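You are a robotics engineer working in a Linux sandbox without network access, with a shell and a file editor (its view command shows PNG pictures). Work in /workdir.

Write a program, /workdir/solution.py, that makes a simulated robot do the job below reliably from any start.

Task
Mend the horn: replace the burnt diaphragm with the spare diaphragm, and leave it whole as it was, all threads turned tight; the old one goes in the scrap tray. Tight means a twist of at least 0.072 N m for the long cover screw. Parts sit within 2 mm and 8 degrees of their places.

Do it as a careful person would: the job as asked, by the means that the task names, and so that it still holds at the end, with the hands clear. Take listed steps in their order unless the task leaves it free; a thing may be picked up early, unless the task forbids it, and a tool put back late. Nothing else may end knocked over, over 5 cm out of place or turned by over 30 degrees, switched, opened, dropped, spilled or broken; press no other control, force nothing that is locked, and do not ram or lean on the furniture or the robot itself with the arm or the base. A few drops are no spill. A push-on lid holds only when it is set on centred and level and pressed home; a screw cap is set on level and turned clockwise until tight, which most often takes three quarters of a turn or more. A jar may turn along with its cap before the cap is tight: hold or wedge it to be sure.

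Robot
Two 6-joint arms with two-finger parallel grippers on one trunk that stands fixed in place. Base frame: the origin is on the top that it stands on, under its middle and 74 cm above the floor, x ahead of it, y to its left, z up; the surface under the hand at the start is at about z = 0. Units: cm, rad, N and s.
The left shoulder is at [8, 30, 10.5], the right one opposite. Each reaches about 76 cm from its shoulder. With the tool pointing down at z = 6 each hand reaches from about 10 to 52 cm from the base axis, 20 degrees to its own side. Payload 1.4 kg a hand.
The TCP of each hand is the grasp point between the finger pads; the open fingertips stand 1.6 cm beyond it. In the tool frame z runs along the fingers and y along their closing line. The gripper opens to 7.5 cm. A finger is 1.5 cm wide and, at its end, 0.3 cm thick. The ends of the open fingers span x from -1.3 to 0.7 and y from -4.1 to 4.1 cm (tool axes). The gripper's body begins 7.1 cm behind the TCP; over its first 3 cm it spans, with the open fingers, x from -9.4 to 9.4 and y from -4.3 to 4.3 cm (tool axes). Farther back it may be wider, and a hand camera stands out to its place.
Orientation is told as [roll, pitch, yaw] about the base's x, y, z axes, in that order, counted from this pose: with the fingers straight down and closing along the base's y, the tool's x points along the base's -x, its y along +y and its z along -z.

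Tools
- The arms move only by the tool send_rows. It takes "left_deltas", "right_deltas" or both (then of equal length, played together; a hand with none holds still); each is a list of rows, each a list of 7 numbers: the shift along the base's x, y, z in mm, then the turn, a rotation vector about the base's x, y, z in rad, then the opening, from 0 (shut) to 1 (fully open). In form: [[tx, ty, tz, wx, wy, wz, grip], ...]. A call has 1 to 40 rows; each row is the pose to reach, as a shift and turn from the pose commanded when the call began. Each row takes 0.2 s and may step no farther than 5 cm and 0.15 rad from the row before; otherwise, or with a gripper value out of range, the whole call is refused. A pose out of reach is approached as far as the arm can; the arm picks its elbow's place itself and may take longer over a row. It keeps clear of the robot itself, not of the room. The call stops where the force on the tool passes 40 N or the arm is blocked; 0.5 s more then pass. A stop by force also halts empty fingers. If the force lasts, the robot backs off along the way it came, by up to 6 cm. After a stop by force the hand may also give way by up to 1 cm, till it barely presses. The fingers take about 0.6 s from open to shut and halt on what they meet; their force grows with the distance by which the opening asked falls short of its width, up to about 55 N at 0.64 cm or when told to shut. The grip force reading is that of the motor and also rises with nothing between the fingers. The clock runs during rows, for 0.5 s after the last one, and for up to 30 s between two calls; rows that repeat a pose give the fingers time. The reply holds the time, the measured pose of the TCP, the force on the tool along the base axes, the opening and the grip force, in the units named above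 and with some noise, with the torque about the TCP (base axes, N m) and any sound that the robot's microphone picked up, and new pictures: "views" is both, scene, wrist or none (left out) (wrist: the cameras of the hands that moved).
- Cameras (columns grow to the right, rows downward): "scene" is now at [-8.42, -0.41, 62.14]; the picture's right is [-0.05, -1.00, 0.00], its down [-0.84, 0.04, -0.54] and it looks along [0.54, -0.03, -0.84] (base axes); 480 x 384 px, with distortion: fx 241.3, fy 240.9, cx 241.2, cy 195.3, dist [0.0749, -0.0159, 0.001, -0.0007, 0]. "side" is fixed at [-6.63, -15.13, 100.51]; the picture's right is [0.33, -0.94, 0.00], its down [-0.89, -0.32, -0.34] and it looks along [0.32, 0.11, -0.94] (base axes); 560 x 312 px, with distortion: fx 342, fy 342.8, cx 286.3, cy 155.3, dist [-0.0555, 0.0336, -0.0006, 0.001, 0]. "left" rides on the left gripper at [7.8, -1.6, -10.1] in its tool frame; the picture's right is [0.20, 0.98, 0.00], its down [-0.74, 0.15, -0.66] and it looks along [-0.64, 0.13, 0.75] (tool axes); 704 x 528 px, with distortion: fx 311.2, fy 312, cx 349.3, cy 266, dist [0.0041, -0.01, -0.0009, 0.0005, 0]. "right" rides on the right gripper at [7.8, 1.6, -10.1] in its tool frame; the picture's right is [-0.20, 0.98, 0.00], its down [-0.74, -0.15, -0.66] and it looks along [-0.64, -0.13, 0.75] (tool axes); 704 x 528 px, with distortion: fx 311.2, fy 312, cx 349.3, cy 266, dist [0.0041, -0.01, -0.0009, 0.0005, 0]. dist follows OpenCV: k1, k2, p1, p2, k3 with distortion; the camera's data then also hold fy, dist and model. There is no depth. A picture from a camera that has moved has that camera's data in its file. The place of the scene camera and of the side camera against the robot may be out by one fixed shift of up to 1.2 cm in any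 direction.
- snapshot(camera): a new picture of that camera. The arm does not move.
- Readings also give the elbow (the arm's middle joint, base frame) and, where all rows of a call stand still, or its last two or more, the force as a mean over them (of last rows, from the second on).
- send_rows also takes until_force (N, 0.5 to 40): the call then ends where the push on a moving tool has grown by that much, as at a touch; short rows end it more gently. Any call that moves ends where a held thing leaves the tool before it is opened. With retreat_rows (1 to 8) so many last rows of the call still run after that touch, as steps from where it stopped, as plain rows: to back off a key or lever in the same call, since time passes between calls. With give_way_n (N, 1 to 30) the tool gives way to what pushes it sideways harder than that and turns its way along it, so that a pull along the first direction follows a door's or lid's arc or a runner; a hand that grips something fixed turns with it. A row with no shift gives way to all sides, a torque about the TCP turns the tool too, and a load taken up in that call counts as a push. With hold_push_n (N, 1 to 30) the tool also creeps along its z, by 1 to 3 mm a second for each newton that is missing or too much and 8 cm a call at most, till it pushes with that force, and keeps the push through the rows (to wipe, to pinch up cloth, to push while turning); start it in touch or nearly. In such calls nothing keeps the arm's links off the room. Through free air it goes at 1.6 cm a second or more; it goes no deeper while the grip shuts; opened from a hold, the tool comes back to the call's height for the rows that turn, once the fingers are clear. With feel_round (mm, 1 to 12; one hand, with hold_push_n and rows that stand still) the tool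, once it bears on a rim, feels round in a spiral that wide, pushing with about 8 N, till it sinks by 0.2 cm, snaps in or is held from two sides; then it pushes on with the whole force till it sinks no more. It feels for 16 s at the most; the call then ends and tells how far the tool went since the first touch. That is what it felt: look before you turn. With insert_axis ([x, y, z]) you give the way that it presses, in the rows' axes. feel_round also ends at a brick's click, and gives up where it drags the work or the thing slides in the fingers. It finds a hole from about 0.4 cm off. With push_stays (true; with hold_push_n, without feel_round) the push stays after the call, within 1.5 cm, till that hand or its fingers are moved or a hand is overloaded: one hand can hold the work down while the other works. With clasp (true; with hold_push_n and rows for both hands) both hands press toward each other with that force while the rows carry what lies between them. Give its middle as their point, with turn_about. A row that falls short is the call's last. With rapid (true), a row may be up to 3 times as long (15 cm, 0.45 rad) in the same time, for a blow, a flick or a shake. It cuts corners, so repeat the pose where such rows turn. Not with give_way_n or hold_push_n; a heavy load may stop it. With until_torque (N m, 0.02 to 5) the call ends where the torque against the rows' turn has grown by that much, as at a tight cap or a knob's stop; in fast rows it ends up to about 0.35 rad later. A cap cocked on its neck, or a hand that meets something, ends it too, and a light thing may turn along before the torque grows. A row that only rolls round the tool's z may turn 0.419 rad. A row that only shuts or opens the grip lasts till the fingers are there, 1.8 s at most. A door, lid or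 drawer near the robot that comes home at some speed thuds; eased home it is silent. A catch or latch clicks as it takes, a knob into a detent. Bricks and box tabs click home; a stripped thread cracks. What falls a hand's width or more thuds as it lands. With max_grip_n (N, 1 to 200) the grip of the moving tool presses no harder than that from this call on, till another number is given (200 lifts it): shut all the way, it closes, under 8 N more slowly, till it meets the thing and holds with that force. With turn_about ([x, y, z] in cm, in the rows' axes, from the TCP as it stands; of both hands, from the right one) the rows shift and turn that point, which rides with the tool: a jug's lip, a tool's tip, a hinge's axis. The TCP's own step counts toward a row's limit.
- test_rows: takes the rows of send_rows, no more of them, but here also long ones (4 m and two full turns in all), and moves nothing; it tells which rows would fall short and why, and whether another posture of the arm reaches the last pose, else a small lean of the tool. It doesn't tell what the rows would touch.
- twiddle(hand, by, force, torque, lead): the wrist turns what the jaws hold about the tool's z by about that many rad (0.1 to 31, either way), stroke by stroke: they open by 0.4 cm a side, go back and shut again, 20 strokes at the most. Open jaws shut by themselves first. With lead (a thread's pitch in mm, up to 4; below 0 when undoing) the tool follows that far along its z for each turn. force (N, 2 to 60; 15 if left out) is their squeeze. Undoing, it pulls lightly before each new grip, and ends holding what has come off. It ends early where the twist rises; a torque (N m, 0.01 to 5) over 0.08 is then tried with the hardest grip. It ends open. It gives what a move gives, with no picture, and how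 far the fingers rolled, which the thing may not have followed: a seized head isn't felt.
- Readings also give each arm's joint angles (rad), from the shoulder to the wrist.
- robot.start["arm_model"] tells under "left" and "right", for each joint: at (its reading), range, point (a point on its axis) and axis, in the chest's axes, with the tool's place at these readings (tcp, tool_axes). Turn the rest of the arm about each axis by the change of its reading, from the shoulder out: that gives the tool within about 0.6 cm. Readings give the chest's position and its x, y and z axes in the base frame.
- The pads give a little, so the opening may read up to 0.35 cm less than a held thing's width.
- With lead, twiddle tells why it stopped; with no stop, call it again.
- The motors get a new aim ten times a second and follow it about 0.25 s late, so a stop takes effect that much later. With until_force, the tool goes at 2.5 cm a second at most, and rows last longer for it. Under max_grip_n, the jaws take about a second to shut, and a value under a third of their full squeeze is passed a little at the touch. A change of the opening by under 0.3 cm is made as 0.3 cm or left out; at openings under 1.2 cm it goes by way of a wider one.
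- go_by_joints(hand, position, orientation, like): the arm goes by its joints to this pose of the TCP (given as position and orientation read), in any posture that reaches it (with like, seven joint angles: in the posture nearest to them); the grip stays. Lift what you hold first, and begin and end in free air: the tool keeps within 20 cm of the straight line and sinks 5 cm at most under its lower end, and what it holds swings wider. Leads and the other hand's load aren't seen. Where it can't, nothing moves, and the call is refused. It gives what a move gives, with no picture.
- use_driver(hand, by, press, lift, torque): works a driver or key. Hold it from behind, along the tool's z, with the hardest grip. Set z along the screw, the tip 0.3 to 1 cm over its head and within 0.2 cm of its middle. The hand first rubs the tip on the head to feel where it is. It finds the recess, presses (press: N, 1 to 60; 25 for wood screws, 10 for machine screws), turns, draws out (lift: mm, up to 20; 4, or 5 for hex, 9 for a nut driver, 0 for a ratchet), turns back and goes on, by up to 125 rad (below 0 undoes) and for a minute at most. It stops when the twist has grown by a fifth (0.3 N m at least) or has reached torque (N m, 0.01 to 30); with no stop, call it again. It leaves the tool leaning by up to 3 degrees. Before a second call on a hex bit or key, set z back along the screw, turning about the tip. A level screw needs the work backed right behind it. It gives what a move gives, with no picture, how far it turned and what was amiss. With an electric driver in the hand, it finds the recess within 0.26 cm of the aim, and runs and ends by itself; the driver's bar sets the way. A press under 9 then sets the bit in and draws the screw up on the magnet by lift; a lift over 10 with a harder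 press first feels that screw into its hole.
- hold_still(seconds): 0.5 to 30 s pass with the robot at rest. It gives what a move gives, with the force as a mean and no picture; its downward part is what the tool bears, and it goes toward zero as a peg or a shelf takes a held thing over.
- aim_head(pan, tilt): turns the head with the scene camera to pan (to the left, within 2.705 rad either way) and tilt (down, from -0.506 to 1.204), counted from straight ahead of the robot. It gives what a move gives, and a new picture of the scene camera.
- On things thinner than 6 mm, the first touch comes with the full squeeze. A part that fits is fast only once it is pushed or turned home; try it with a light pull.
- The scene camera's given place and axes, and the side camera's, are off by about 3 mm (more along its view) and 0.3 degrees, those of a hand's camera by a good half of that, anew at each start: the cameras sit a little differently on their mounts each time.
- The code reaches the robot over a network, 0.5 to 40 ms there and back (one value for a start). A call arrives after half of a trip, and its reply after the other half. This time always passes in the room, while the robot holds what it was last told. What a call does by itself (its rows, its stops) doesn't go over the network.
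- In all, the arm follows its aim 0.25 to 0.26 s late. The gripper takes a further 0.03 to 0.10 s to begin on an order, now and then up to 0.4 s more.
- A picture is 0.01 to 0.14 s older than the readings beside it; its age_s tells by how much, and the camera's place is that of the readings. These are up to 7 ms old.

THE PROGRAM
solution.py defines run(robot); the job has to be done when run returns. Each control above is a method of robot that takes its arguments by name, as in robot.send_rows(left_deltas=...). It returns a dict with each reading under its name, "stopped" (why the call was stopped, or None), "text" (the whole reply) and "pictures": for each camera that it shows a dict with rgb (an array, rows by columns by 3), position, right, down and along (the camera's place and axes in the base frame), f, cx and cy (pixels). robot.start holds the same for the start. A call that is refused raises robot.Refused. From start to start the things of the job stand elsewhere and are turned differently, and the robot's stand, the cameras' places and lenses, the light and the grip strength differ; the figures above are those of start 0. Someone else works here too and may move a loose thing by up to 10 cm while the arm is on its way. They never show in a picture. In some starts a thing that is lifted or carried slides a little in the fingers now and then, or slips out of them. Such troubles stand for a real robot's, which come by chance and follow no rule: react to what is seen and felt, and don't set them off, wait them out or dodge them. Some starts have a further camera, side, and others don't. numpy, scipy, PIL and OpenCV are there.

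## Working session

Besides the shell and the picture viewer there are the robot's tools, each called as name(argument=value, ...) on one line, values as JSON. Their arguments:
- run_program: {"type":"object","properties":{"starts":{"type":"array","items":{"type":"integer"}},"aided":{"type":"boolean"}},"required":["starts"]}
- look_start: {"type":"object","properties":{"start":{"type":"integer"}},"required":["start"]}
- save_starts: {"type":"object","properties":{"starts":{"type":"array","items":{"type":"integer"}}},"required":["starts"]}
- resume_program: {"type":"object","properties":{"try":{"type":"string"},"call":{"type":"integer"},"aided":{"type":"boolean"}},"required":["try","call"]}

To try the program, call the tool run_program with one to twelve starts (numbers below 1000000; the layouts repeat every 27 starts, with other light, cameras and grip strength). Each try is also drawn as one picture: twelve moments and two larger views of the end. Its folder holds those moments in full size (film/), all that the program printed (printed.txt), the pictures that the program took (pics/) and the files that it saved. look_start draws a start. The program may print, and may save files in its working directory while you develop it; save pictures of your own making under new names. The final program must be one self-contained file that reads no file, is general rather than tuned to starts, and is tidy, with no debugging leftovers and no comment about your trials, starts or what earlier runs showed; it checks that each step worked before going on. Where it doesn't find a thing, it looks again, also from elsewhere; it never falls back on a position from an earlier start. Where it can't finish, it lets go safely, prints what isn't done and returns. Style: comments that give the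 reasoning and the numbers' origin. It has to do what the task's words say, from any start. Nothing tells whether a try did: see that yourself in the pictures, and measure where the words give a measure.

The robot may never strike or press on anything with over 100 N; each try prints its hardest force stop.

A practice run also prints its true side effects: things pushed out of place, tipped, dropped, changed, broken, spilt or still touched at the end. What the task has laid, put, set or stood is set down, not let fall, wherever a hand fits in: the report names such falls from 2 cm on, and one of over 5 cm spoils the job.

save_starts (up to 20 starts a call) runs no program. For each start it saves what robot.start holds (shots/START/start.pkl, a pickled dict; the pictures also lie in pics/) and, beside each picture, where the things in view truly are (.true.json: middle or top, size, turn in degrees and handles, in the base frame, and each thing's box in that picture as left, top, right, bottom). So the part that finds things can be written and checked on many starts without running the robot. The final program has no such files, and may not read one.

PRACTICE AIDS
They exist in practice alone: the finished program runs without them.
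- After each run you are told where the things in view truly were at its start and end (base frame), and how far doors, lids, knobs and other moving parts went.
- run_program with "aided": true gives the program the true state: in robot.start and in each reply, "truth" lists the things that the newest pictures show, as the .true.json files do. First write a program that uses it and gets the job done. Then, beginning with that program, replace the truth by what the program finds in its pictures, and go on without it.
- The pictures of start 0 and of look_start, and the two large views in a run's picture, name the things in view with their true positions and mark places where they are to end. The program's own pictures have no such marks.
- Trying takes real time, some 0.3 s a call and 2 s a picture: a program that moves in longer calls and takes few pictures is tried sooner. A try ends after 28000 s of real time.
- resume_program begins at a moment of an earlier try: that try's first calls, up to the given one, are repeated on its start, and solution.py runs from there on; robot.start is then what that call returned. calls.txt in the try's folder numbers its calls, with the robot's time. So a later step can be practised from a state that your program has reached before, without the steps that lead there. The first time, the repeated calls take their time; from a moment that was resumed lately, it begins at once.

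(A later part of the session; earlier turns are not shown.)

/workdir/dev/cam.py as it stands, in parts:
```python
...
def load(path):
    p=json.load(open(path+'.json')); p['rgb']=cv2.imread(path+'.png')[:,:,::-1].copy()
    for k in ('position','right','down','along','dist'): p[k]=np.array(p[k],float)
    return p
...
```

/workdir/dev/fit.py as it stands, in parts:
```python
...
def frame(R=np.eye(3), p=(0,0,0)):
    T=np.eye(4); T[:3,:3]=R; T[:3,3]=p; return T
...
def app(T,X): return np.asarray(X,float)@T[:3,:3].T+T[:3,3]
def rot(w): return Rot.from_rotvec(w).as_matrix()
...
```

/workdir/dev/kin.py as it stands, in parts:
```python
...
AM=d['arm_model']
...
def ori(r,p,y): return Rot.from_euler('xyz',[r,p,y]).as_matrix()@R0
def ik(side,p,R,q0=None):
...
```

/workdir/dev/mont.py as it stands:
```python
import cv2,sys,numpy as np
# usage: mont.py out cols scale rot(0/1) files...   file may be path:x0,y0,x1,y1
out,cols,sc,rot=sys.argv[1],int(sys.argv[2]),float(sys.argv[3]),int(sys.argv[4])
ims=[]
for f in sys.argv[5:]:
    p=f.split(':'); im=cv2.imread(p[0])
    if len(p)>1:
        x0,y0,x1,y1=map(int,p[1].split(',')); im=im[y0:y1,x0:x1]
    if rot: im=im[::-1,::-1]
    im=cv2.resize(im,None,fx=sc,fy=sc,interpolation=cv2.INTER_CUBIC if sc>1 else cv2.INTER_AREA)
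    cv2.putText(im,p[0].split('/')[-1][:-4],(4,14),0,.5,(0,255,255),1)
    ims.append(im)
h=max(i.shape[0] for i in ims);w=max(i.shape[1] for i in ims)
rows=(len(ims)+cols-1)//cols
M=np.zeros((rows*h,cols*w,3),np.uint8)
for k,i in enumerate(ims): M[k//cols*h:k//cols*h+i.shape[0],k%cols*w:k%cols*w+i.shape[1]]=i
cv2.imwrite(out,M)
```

```bash
cd /workdir && cat > dev/t8.py <<'E'
import sys,pickle; sys.path.insert(0,'dev')
from kin import *
from fit import *
np.set_printoptions(suppress=True,precision=2,linewidth=170)
idx=[0,1,3,4,5,6]
def chain(side,q):
    m=AM[side]; T=np.eye(4); out=[]
    for i in idx:
        a=np.array(m['axis'][i]);a/=np.linalg.norm(a); c=np.array(m['point'][i])+[0,0,10.5]
        out.append((app(T,c),T[:3,:3]@a)); R=rot(a*(q[i]-m['at'][i])); T=T@frame(R,c-R@c)
    return out,T@frame(np.array(m['tool_axes']).T,np.array(m['tcp'])+[0,0,10.5])
L=pickle.load(open('runs/005_start0/log.pkl','rb'))
p=np.array(L[0]['right_position']); R=ori(*L[0]['right_orientation']); qp=None; A=[];B=[]
for l in L[1:]:
    if 'rows' not in l: continue
    r=l['rows'][-1]; p=p+np.array(r[:3])/10; R=Rot.from_rotvec(r[3:6]).as_matrix()@R
    qc,_=ik('right',p,R); q,_=ik('right',np.array(l['right_position']),ori(*l['right_orientation']))
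    J,T=chain('right',q); tau=np.array([np.cross(T[:3,3]-c,l['right_ft_force'])@a/100+a@l['right_ft_torque'] for c,a in J])
    A.append((qc-q)[idx]);B.append(tau)
    if qp is not None: print(l['tag'][:4],'dcmd',(1000*(qc-qcp)[idx]).round(),'dq',(1000*(q-qp)[idx]).round(),'cmd-q',(1000*(qc-q)[idx]).round(),'tau',tau)
    qp=q;qcp=qc
A,B=np.array(A),np.array(B)
for i in range(6): print(i,np.polyfit(A[:,i],B[:,i],1),np.corrcoef(A[:,i],B[:,i])[0,1])
E
python3 dev/t8.py
```

```text
wait dcmd [0. 0. 0. 0. 0. 0.] dq [-1.  2. -1.  2. -2. -2.] cmd-q [  6. -10.  -3.  -4.   8.   5.] tau [-0.14  0.05 -0.75 -0.71  0.06 -0.04]
wait dcmd [0. 0. 0. 0. 0. 0.] dq [0. 0. 0. 0. 0. 0.] cmd-q [  6. -10.  -3.  -4.   8.   5.] tau [ 0.13 -0.27 -0.86 -0.53 -0.07 -0.02]
wait dcmd [0. 0. 0. 0. 0. 0.] dq [0. 0. 0. 0. 0. 0.] cmd-q [  6. -10.  -3.  -4.   8.   5.] tau [-0.   -0.15 -0.66 -0.49 -0.01  0.02]
step dcmd [-4.  6. -8.  1. -0. -4.] dq [-1. -0.  1. -0. -0. -1.] cmd-q [  3.  -4. -12.  -3.   8.   2.] tau [ 0.02 -0.11 -0.68 -0.54 -0.04 -0.01]
step dcmd [-4.  6. -8.  1. -0. -4.] dq [-2. -1. -1. -1.  0. -0.] cmd-q [  2.   4. -18.  -0.   7.  -1.] tau [-0.11  0.04  0.25  0.2   0.03 -0.  ]
step dcmd [-4.  6. -8.  1. -0. -4.] dq [-0. -0. -4. -1. -0. -2.] cmd-q [ -1.  10. -21.   2.   7.  -2.] tau [ 0.19  0.51  1.74  1.21 -0.12 -0.  ]
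step dcmd [-4.  6. -8.  1. -0. -4.] dq [ -2.  -0. -10.   0.   0.  -2.] cmd-q [ -2.  16. -19.   4.   7.  -3.] tau [ 0.12  0.4   1.06  0.7  -0.14  0.03]
step dcmd [-3.  6. -8.  1. -0. -3.] dq [-4.  9. -8.  1. -0. -4.] cmd-q [ -2.  14. -19.   4.   7.  -3.] tau [ 0.31  0.24  0.97  0.74 -0.23  0.05]
step dcmd [-3.  6. -8.  2. -0. -3.] dq [ -3.  13. -18.   2.   2.  -3.] cmd-q [-3.  7. -9.  3.  5. -4.] tau [-0.04  0.6   1.84  1.23 -0.03  0.  ]
step dcmd [ 3. -6.  8. -2.  0.  3.] dq [ 1. -1.  0. -2.  0.  0.] cmd-q [-0.  2. -2.  3.  5. -0.] tau [ 0.06  0.09  0.33  0.21 -0.07  0.03]
step dcmd [ 3. -6.  8. -1.  0.  3.] dq [ 3. -1.  1.  0.  0.  1.] cmd-q [ 0. -4.  6.  2.  5.  2.] tau [-0.07  0.02 -0.14 -0.16  0.02  0.  ]
step dcmd [ 4. -6.  8. -1.  0.  4.] dq [ 2.  0. -1.  1. -2.  2.] cmd-q [  2. -11.  15.  -1.   7.   4.] tau [-0.29 -0.21 -0.66 -0.47  0.1  -0.02]
step dcmd [ 4. -6.  8. -1.  0.  4.] dq [ 1. -1. 12. -0. -0.  3.] cmd-q [  5. -17.  11.  -2.   8.   5.] tau [-0.3  -0.39 -1.8  -1.42  0.15 -0.05]
step dcmd [ 4. -6.  8. -1.  0.  4.] dq [ 4. -6.  8. -1.  0.  2.] cmd-q [  4. -17.  11.  -2.   8.   6.] tau [-0.31 -0.28 -1.16 -0.87  0.15 -0.08]
step dcmd [ 4. -6.  8. -1.  0.  4.] dq [ 2. -5.  5.  1.  0.  4.] cmd-q [  5. -19.  13.  -5.   8.   5.] tau [-0.13 -0.3  -1.5  -1.11  0.03 -0.05]
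step dcmd [ 4. -6.  8. -1.  0.  4.] dq [ 6. -5.  7.  0.  0.  4.] cmd-q [  4. -20.  14.  -6.   8.   5.] tau [-0.08 -0.23 -1.09 -0.81  0.05 -0.04]
step dcmd [ 4. -6.  7. -1.  0.  4.] dq [  2. -12.  15.  -1.   0.   3.] cmd-q [  6. -14.   6.  -6.   8.   7.] tau [ 0.06 -0.43 -1.26 -0.78 -0.08 -0.  ]
step dcmd [ 4. -6.  7. -1.  0.  4.] dq [ 1. -8.  9.  0.  0.  2.] cmd-q [  8. -12.   4.  -8.   9.   8.] tau [-0.25 -0.32 -1.03 -0.66  0.12 -0.06]
step dcmd [ 4. -6.  7. -1.  0.  4.] dq [ 7. -1.  5. -2.  0.  5.] cmd-q [  5. -17.   7.  -7.   9.   7.] tau [-0.16  0.   -0.49 -0.44  0.07 -0.08]
step dcmd [ 4. -6.  7. -1.  0.  4.] dq [ 5. -6.  3.  0.  1.  7.] cmd-q [  4. -17.  11.  -8.   8.   4.] tau [-0.27 -0.24 -1.19 -0.92  0.11 -0.06]
step dcmd [ 4. -6.  7. -1.  0.  4.] dq [ 3. -7.  8. -1.  0.  3.] cmd-q [  5. -16.  10.  -9.   8.   5.] tau [-0.24 -0.49 -1.81 -1.25  0.14 -0.05]
step dcmd [-4.  6. -7.  1. -0. -4.] dq [-1.  1.  0.  0. -0. -3.] cmd-q [  1. -10.   3.  -8.   8.   3.] tau [-0.09  0.04 -0.23 -0.2  -0.02 -0.  ]
step dcmd [-4.  6. -7.  1. -0. -4.] dq [-3. -1.  2. -1.  0.  0.] cmd-q [ 0. -3. -7. -6.  8. -1.] tau [ 0.1   0.3   0.64  0.36 -0.05 -0.  ]
step dcmd [-4.  6. -7.  1. -0. -4.] dq [-1. -0. -2. -1.  0. -1.] cmd-q [ -2.   3. -12.  -4.   7.  -3.] tau [ 0.05  0.53  1.1   0.59 -0.05 -0.02]
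step dcmd [-4.  6. -7.  1. -0. -4.] dq [-1.  2. -8.  1.  0. -1.] cmd-q [ -5.   8. -11.  -4.   7.  -6.] tau [ 0.07  0.35  1.17  0.82 -0.09  0.06]
step dcmd [-4.  6. -7.  1. -0. -4.] dq [-3.  5. -6. -1. -0. -2.] cmd-q [ -5.   9. -12.  -2.   7.  -7.] tau [ 0.36  0.54  1.75  1.17 -0.24  0.08]
step dcmd [-4.  6. -8.  1. -0. -4.] dq [-4.  7. -6. -0. -1. -5.] cmd-q [ -5.   8. -14.  -1.   7.  -6.] tau [ 0.14  0.45  0.85  0.45 -0.11  0.04]
step dcmd [ 5.  5. -6.  1.  0.  5.] dq [  1.   5. -11.  -1.   0.   1.] cmd-q [-1.  7. -9.  2.  7. -2.] tau [ 0.22  0.71  1.31  0.59 -0.15  0.02]
step dcmd [ 5.  5. -6.  1.  0.  5.] dq [ 3.  7. -8. -0.  0.  0.] cmd-q [ 0.  5. -7.  3.  7.  2.] tau [-0.17  0.54  0.88  0.38  0.08 -0.06]
step dcmd [ 5.  5. -6.  1.  0.  5.] dq [ 1.  6. -8.  1.  0.  3.] cmd-q [ 4.  4. -5.  3.  7.  4.] tau [-0.31  0.47  1.23  0.77  0.12 -0.06]
step dcmd [ 5.  5. -6.  1.  0.  5.] dq [ 4.  5. -6. -1. -2.  2.] cmd-q [ 5.  4. -5.  4.  9.  7.] tau [-0.19  0.36  1.18  0.81  0.08 -0.04]
step dcmd [ 5.  5. -6.  1.  0.  5.] dq [ 5.  3. -5.  2.  0.  5.] cmd-q [ 5.  6. -6.  3.  9.  7.] tau [-0.21  0.35  1.02  0.64  0.09 -0.04]
step dcmd [ 5.  5. -6.  1.  0.  5.] dq [ 3.  5. -6. -0.  1.  5.] cmd-q [ 6.  7. -6.  5.  9.  6.] tau [-0.45 -0.02  0.23  0.21  0.23 -0.16]
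step dcmd [-5. -5.  6. -1. -0. -5.] dq [ 1. -2.  2. -2.  0.  1.] cmd-q [ 1.  4. -1.  5.  9.  1.] tau [-0.13  0.24  0.05 -0.19  0.06 -0.02]
step dcmd [-5. -5.  6. -1. -0. -5.] dq [-5.  2. -2.  3. -0. -2.] cmd-q [ 1. -3.  6.  1.  9. -2.] tau [ 0.13  0.11 -0.01 -0.12 -0.12  0.04]
step dcmd [-5. -5.  6. -1. -0. -5.] dq [-0. -2.  2. -2. -0. -1.] cmd-q [-3. -6. 11.  2.  8. -5.] tau [ 0.13 -0.35 -0.49 -0.2  -0.12  0.08]
step dcmd [-5. -5.  6. -1. -0. -5.] dq [-6.  0.  7.  0.  1. -6.] cmd-q [ -3. -11.  10.   1.   7.  -4.] tau [ 0.2  -0.4  -0.97 -0.62 -0.21  0.06]
step dcmd [-5. -5.  6. -1. -0. -5.] dq [-4. -1.  5.  1. -1. -4.] cmd-q [ -3. -15.  10.  -1.   7.  -4.] tau [ 0.21 -0.17 -0.85 -0.68 -0.14  0.05]
step dcmd [-5. -5.  6. -1. -0. -5.] dq [-5. -4.  5.  0. -2. -5.] cmd-q [ -4. -16.  10.  -2.   8.  -5.] tau [ 0.09 -0.49 -0.92 -0.48 -0.1   0.07]
step dcmd [-5. -5.  6. -1. -0. -5.] dq [-3. -5.  7. -1.  3. -3.] cmd-q [ -5. -15.   9.  -2.   5.  -6.] tau [ 0.17 -0.17 -0.81 -0.64 -0.14  0.04]
step dcmd [-5. -5.  6. -1. -0. -5.] dq [-3. -4.  4.  1. -0. -3.] cmd-q [ -7. -15.  11.  -4.   5.  -8.] tau [ 0.05 -0.26 -1.   -0.71 -0.12  0.14]
step dcmd [-5. -5.  5. -1. -0. -5.] dq [-5. -4.  3.  1. -0. -5.] cmd-q [ -7. -16.  13.  -6.   5.  -8.] tau [ 0.08 -0.3  -1.25 -0.91 -0.13  0.06]
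step dcmd [-5. -5.  5. -1. -1. -5.] dq [-5. -4.  5. -1. -0. -5.] cmd-q [ -7. -17.  14.  -6.   4.  -8.] tau [ 0.35 -0.19 -1.03 -0.83 -0.22  0.06]
step dcmd [-5. -5.  5. -1. -1. -5.] dq [-6. -1. -0.  1.  0. -5.] cmd-q [ -6. -20.  19.  -8.   3.  -7.] tau [ 0.27 -0.21 -0.9  -0.66 -0.17  0.07]
step dcmd [-5. -4.  5. -1. -1. -5.] dq [-3. -8. 14. -2. -0. -3.] cmd-q [ -9. -17.  10.  -6.   3. -10.] tau [ 0.08 -0.36 -1.01 -0.63 -0.08  0.03]
step dcmd [ 5.  4. -5.  1.  1.  5.] dq [ 1.  2. -2.  2.  0.  1.] cmd-q [ -4. -14.   7.  -7.   4.  -5.] tau [ 0.09 -0.02 -0.48 -0.41 -0.15  0.05]
step dcmd [ 5.  5. -5.  1.  1.  5.] dq [ 2.  1. -1.  0.  0.  1.] cmd-q [ -1. -11.   3.  -7.   4.  -1.] tau [ 0.    0.03 -0.15 -0.12  0.03 -0.01]
step dcmd [ 5.  5. -5.  1.  1.  5.] dq [ 4.  0. -1.  0.  1.  2.] cmd-q [-0. -6. -2. -6.  4.  2.] tau [ 0.12  0.5   1.04  0.55 -0.1  -0.  ]
step dcmd [ 5.  5. -5.  1.  0.  5.] dq [ 3. -2. -4. -3. -1.  5.] cmd-q [ 2. -0. -3. -3.  5.  2.] tau [-0.16  0.09  0.25  0.16  0.1  -0.09]
step dcmd [ 5.  5. -6.  1.  0.  5.] dq [ 4. -0.  0.  0.  0.  4.] cmd-q [ 3.  5. -9. -2.  6.  3.] tau [-0.19  0.37  0.76  0.41  0.14 -0.12]
step dcmd [ 5.  5. -6.  1.  0.  5.] dq [  5.   4. -10.   1.   0.   3.] cmd-q [ 3.  6. -5. -2.  6.  5.] tau [-0.13  0.44  1.13  0.67  0.1  -0.07]
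step dcmd [ 0.  1. -9.  8.  0.  0.] dq [  0.   1. -11.   5.   0.   2.] cmd-q [ 3.  6. -3.  1.  5.  3.] tau [ 0.01  0.13  0.72  0.57 -0.06 -0.03]
step dcmd [-0.  1. -9.  8. -0. -0.] dq [ 2.  0. -7.  7.  0.  2.] cmd-q [ 2.  7. -5.  2.  5.  2.] tau [-0.13  0.65  1.84  1.14  0.05 -0.04]
step dcmd [ 0.  1. -9.  8.  0.  0.] dq [ -1.   2. -11.  10.  -0.  -1.] cmd-q [ 3.  7. -3.  0.  5.  3.] tau [ 0.03  0.48  0.57  0.07 -0.03 -0.02]
step dcmd [-0.  1. -9.  8. -0. -0.] dq [ -1.   2. -11.   8.  -0.  -1.] cmd-q [ 4.  5. -2.  1.  5.  4.] tau [-0.23  0.38  1.06  0.65  0.1  -0.02]
step dcmd [ 0.  1. -9.  8.  0.  0.] dq [ 2.  1. -8.  8.  0.  2.] cmd-q [ 2.  6. -3.  0.  5.  2.] tau [-0.16  0.5   1.16  0.64  0.06 -0.04]
step dcmd [  0.   1. -10.   8.  -0.   0.] dq [ 0.  1. -6.  7. -0. -1.] cmd-q [ 2.  6. -7.  2.  5.  3.] tau [-0.19  0.17  0.77  0.55  0.09 -0.05]
step dcmd [-0. -1. 10. -8.  0. -0.] dq [-0. -0.  1. -3.  0.  1.] cmd-q [ 2.  5.  2. -4.  5.  2.] tau [-0.12  0.41  1.59  1.13  0.06 -0.08]
step dcmd [ 0. -1.  9. -8. -0. -0.] dq [ 0.  1. -1.  0.  0.  0.] cmd-q [  2.   3.  12. -12.   5.   2.] tau [-0.11 -0.22  0.08  0.29  0.04 -0.06]
step dcmd [ 0. -1.  9. -8.  0.  0.] dq [ 0. -0. 10. -7. -0.  0.] cmd-q [  2.   3.  11. -13.   5.   2.] tau [ 0.28 -0.27 -0.43 -0.14 -0.18  0.01]
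step dcmd [-0. -1.  9. -8. -0. -0.] dq [ 0. -1.  8. -3. -0. -1.] cmd-q [  2.   3.  13. -18.   5.   3.] tau [-0.23 -0.19 -0.3  -0.08  0.06 -0.05]
step dcmd [ 0. -1.  9. -8.  0.  0.] dq [ -1.   1.  11. -12.   0.   0.] cmd-q [  3.   1.  12. -14.   5.   3.] tau [-0.03 -0.28 -0.67 -0.38 -0.   -0.02]
step dcmd [-0. -1.  9. -8. -0. -0.] dq [ 1. -0.  7. -8.  0.  1.] cmd-q [  2.   1.  14. -14.   5.   2.] tau [-0.24 -0.71 -0.93 -0.23  0.14 -0.08]
step dcmd [ 0. -1.  9. -8.  0.  0.] dq [-0.  0. 11. -8. -0. -0.] cmd-q [  2.  -1.  12. -14.   5.   2.] tau [-0.18 -0.19 -0.44 -0.23  0.06 -0.03]
step dcmd [-0. -1.  9. -8.  0. -0.] dq [-0.  1.  5. -5. -0. -0.] cmd-q [  2.  -2.  16. -17.   5.   2.] tau [-0.17 -0.12 -0.52 -0.34  0.05 -0.01]
step dcmd [ 0. -1.  9. -8.  0. -0.] dq [ -1.  -2.  15. -13.  -0.  -0.] cmd-q [  4.  -1.  10. -12.   5.   3.] tau [ 0.06 -0.2  -0.52 -0.26 -0.06 -0.01]
step dcmd [ 0. -1.  9. -8.  0.  0.] dq [ 1.  1.  7. -8.  0.  1.] cmd-q [  3.  -4.  12. -12.   5.   2.] tau [ 0.13 -0.31 -0.79 -0.44 -0.13  0.01]
step dcmd [-0. -1.  9. -8.  0.  0.] dq [ -0.   1.  11. -10.  -0.  -0.] cmd-q [  3.  -5.  10. -11.   5.   2.] tau [-0.26 -0.09 -0.57 -0.44  0.17 -0.04]
step dcmd [ 0. -1.  9. -8.  0.  0.] dq [ 0. -1.  1. -2.  0.  0.] cmd-q [  3.  -5.  17. -16.   5.   2.] tau [-0.11 -0.47 -0.68 -0.18 -0.03 -0.02]
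step dcmd [-0.  1. -9.  8. -0. -0.] dq [ 1. -0. -0.  0. -0. -0.] cmd-q [ 2. -4.  9. -9.  5.  2.] tau [-0.21 -0.15 -0.11  0.05  0.1  -0.04]
step dcmd [ 0.  1. -9.  8.  0.  0.] dq [-0.  1. -1.  2. -0. -0.] cmd-q [ 2. -5.  2. -3.  5.  2.] tau [ 0.06  0.49  0.93  0.44 -0.05 -0.04]
step dcmd [-0.  1. -9.  8.  0. -0.] dq [ 1. -2.  2.  1. -0. -0.] cmd-q [ 1. -2. -9.  4.  5.  2.] tau [-0.2   0.49  0.45 -0.    0.08 -0.05]
step dcmd [-0.  1. -9.  8.  0.  0.] dq [-0.  1. -6.  7. -0. -0.] cmd-q [  2.  -3. -12.   5.   6.   3.] tau [-0.15  0.61  0.67  0.1   0.07 -0.03]
step dcmd [ 0.  1. -9.  8.  0.  0.] dq [-2. -0. -9.  8.  0. -0.] cmd-q [  4.  -1. -11.   6.   6.   3.] tau [-0.05  0.51  1.46  0.88 -0.01  0.01]
step dcmd [ 0.  1. -9.  8.  0. -0.] dq [  1.   0. -13.  10.   0.  -0.] cmd-q [ 3. -1. -7.  4.  5.  3.] tau [-0.16  0.48  1.31  0.78  0.05 -0.05]
go dcmd [ -38.  142. -227.   81.    1.  -38.] dq [ -35.  125. -217.   76.   -0.  -35.] cmd-q [ -0.  16. -17.   9.   7.  -0.] tau [ 0.06 -0.02 -0.46 -0.46 -0.12  0.05]
dith dcmd [0. 0. 0. 0. 0. 0.] dq [  1.  15. -17.  16.   7.  -1.] cmd-q [-2.  1.  1. -7.  0.  0.] tau [ 0.02  0.5   1.04  0.64 -0.01  0.05]
go dcmd [ -48.  -68.  220. -153.  -10.  -45.] dq [ -49.  -49.  213. -158.   -7.  -47.] cmd-q [  0. -18.   7.  -2.  -2.   2.] tau [ 0.36 -0.69 -1.82 -1.16 -0.14  0.03]
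dith dcmd [0. 0. 0. 0. 0. 0.] dq [  0. -16.   7.   1.  -0.   2.] cmd-q [ 0. -1.  0. -3. -2.  0.] tau [-0.32 -0.03  0.05  0.08  0.16  0.  ]
go dcmd [  99. -106.  252. -146.    8.   96.] dq [  90.  -83.  228. -135.    2.   91.] cmd-q [  9. -24.  24. -13.   4.   6.] tau [-0.37 -0.46 -1.76 -1.21  0.18 -0.1 ]
dith dcmd [0. 0. 0. 0. 0. 0.] dq [  8. -20.  21.  -6.   2.   8.] cmd-q [ 1. -4.  4. -7.  2. -2.] tau [ 0.16  0.13  0.18  0.05 -0.09  0.  ]
go dcmd [ -52.  161. -378.  213.   -2.  -55.] dq [ -49.  153. -377.  208.    2.  -51.] cmd-q [-2.  4.  3. -3. -2. -6.] tau [ 0.14  0.6   1.8   1.3  -0.08  0.04]
dith dcmd [0. 0. 0. 0. 0. 0.] dq [ -6.   8.   1.   2.  -2. -12.] cmd-q [ 4. -4.  1. -5.  1.  6.] tau [ 0.21  0.22  0.54  0.36 -0.11  0.06]
go dcmd [-508. -465.  522.   42.   -1.   97.] dq [-505. -454.  508.   32.    3.   98.] cmd-q [  1. -15.  16.   5.  -3.   5.] tau [ 0.13 -0.2  -1.25 -0.86 -0.12  0.11]
go dcmd [1267.  335. -335.   13.   -4.  -31.] dq [1252.  307. -304.    8.  -11.  -32.] cmd-q [ 15.  14. -15.   9.   4.   5.] tau [0.02 0.51 1.41 0.78 0.   0.02]
grip dcmd [0. 0. 0. 0. 0. 0.] dq [ 0. -1.  1. -2. -1.  0.] cmd-q [ 15.  15. -16.  11.   5.   5.] tau [-0.28  0.14  0.84  0.6   0.2  -0.02]
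grip dcmd [0. 0. 0. 0. 0. 0.] dq [ 0.  3. -3.  2. -0.  0.] cmd-q [ 15.  12. -13.  10.   5.   4.] tau [-0.    0.37  1.18  0.73  0.01  0.01]
grip dcmd [0. 0. 0. 0. 0. 0.] dq [ 0.  1.  0. -1.  0.  0.] cmd-q [ 14.  11. -14.  11.   5.   4.] tau [-0.12  0.48  1.19  0.6   0.09 -0.01]
grip dcmd [0. 0. 0. 0. 0. 0.] dq [-0. -0.  0. -0. -0. -2.] cmd-q [ 15.  11. -14.  11.   5.   7.] tau [ 0.03  0.13  0.76  0.54 -0.03  0.01]
grip dcmd [0. 0. 0. 0. 0. 0.] dq [ 1.  3. -7.  6. -1. -1.] cmd-q [14.  8. -7.  5.  6.  8.] tau [ 0.1   0.04  0.54  0.48 -0.08  0.02]
grip dcmd [0. 0. 0. 0. 0. 0.] dq [ 1. -1.  1.  0.  2.  1.] cmd-q [13.  8. -7.  5.  4.  7.] tau [-0.39  0.28  0.62  0.27  0.21  0.01]
0 [-18.  -0.] -0.48320155920843955
1 [23.93  0.12] 0.6625059405974674
2 [-69.63   0.1 ] -0.7285524961627912
3 [43.87  0.11] 0.4352850930572213
4 [ 7.38 -0.05] 0.16360083375962903
5 [-7.45  0.  ] -0.6269091791567811
```

```bash
cd /workdir && ls runs/010_start0/pics && python3 dev/mont.py v/a.png 2 1.3 1 runs/009_start0/pics/035_left.png $(ls runs/010_start0/pics/*left.png | tail -3) && python3 dev/mont.py v/b.png 3 3.2 1 runs/009_start0/pics/008_right.png:300,150,500,400 runs/009_start0/pics/012_right.png:260,190,460,440 runs/009_start0/pics/022_right.png:200,0,400,250
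```

```text
040_left.json
040_left.png
050_left.json
050_left.png
060_left.json
060_left.png
070_left.json
070_left.png
073_left.json
073_left.png
```

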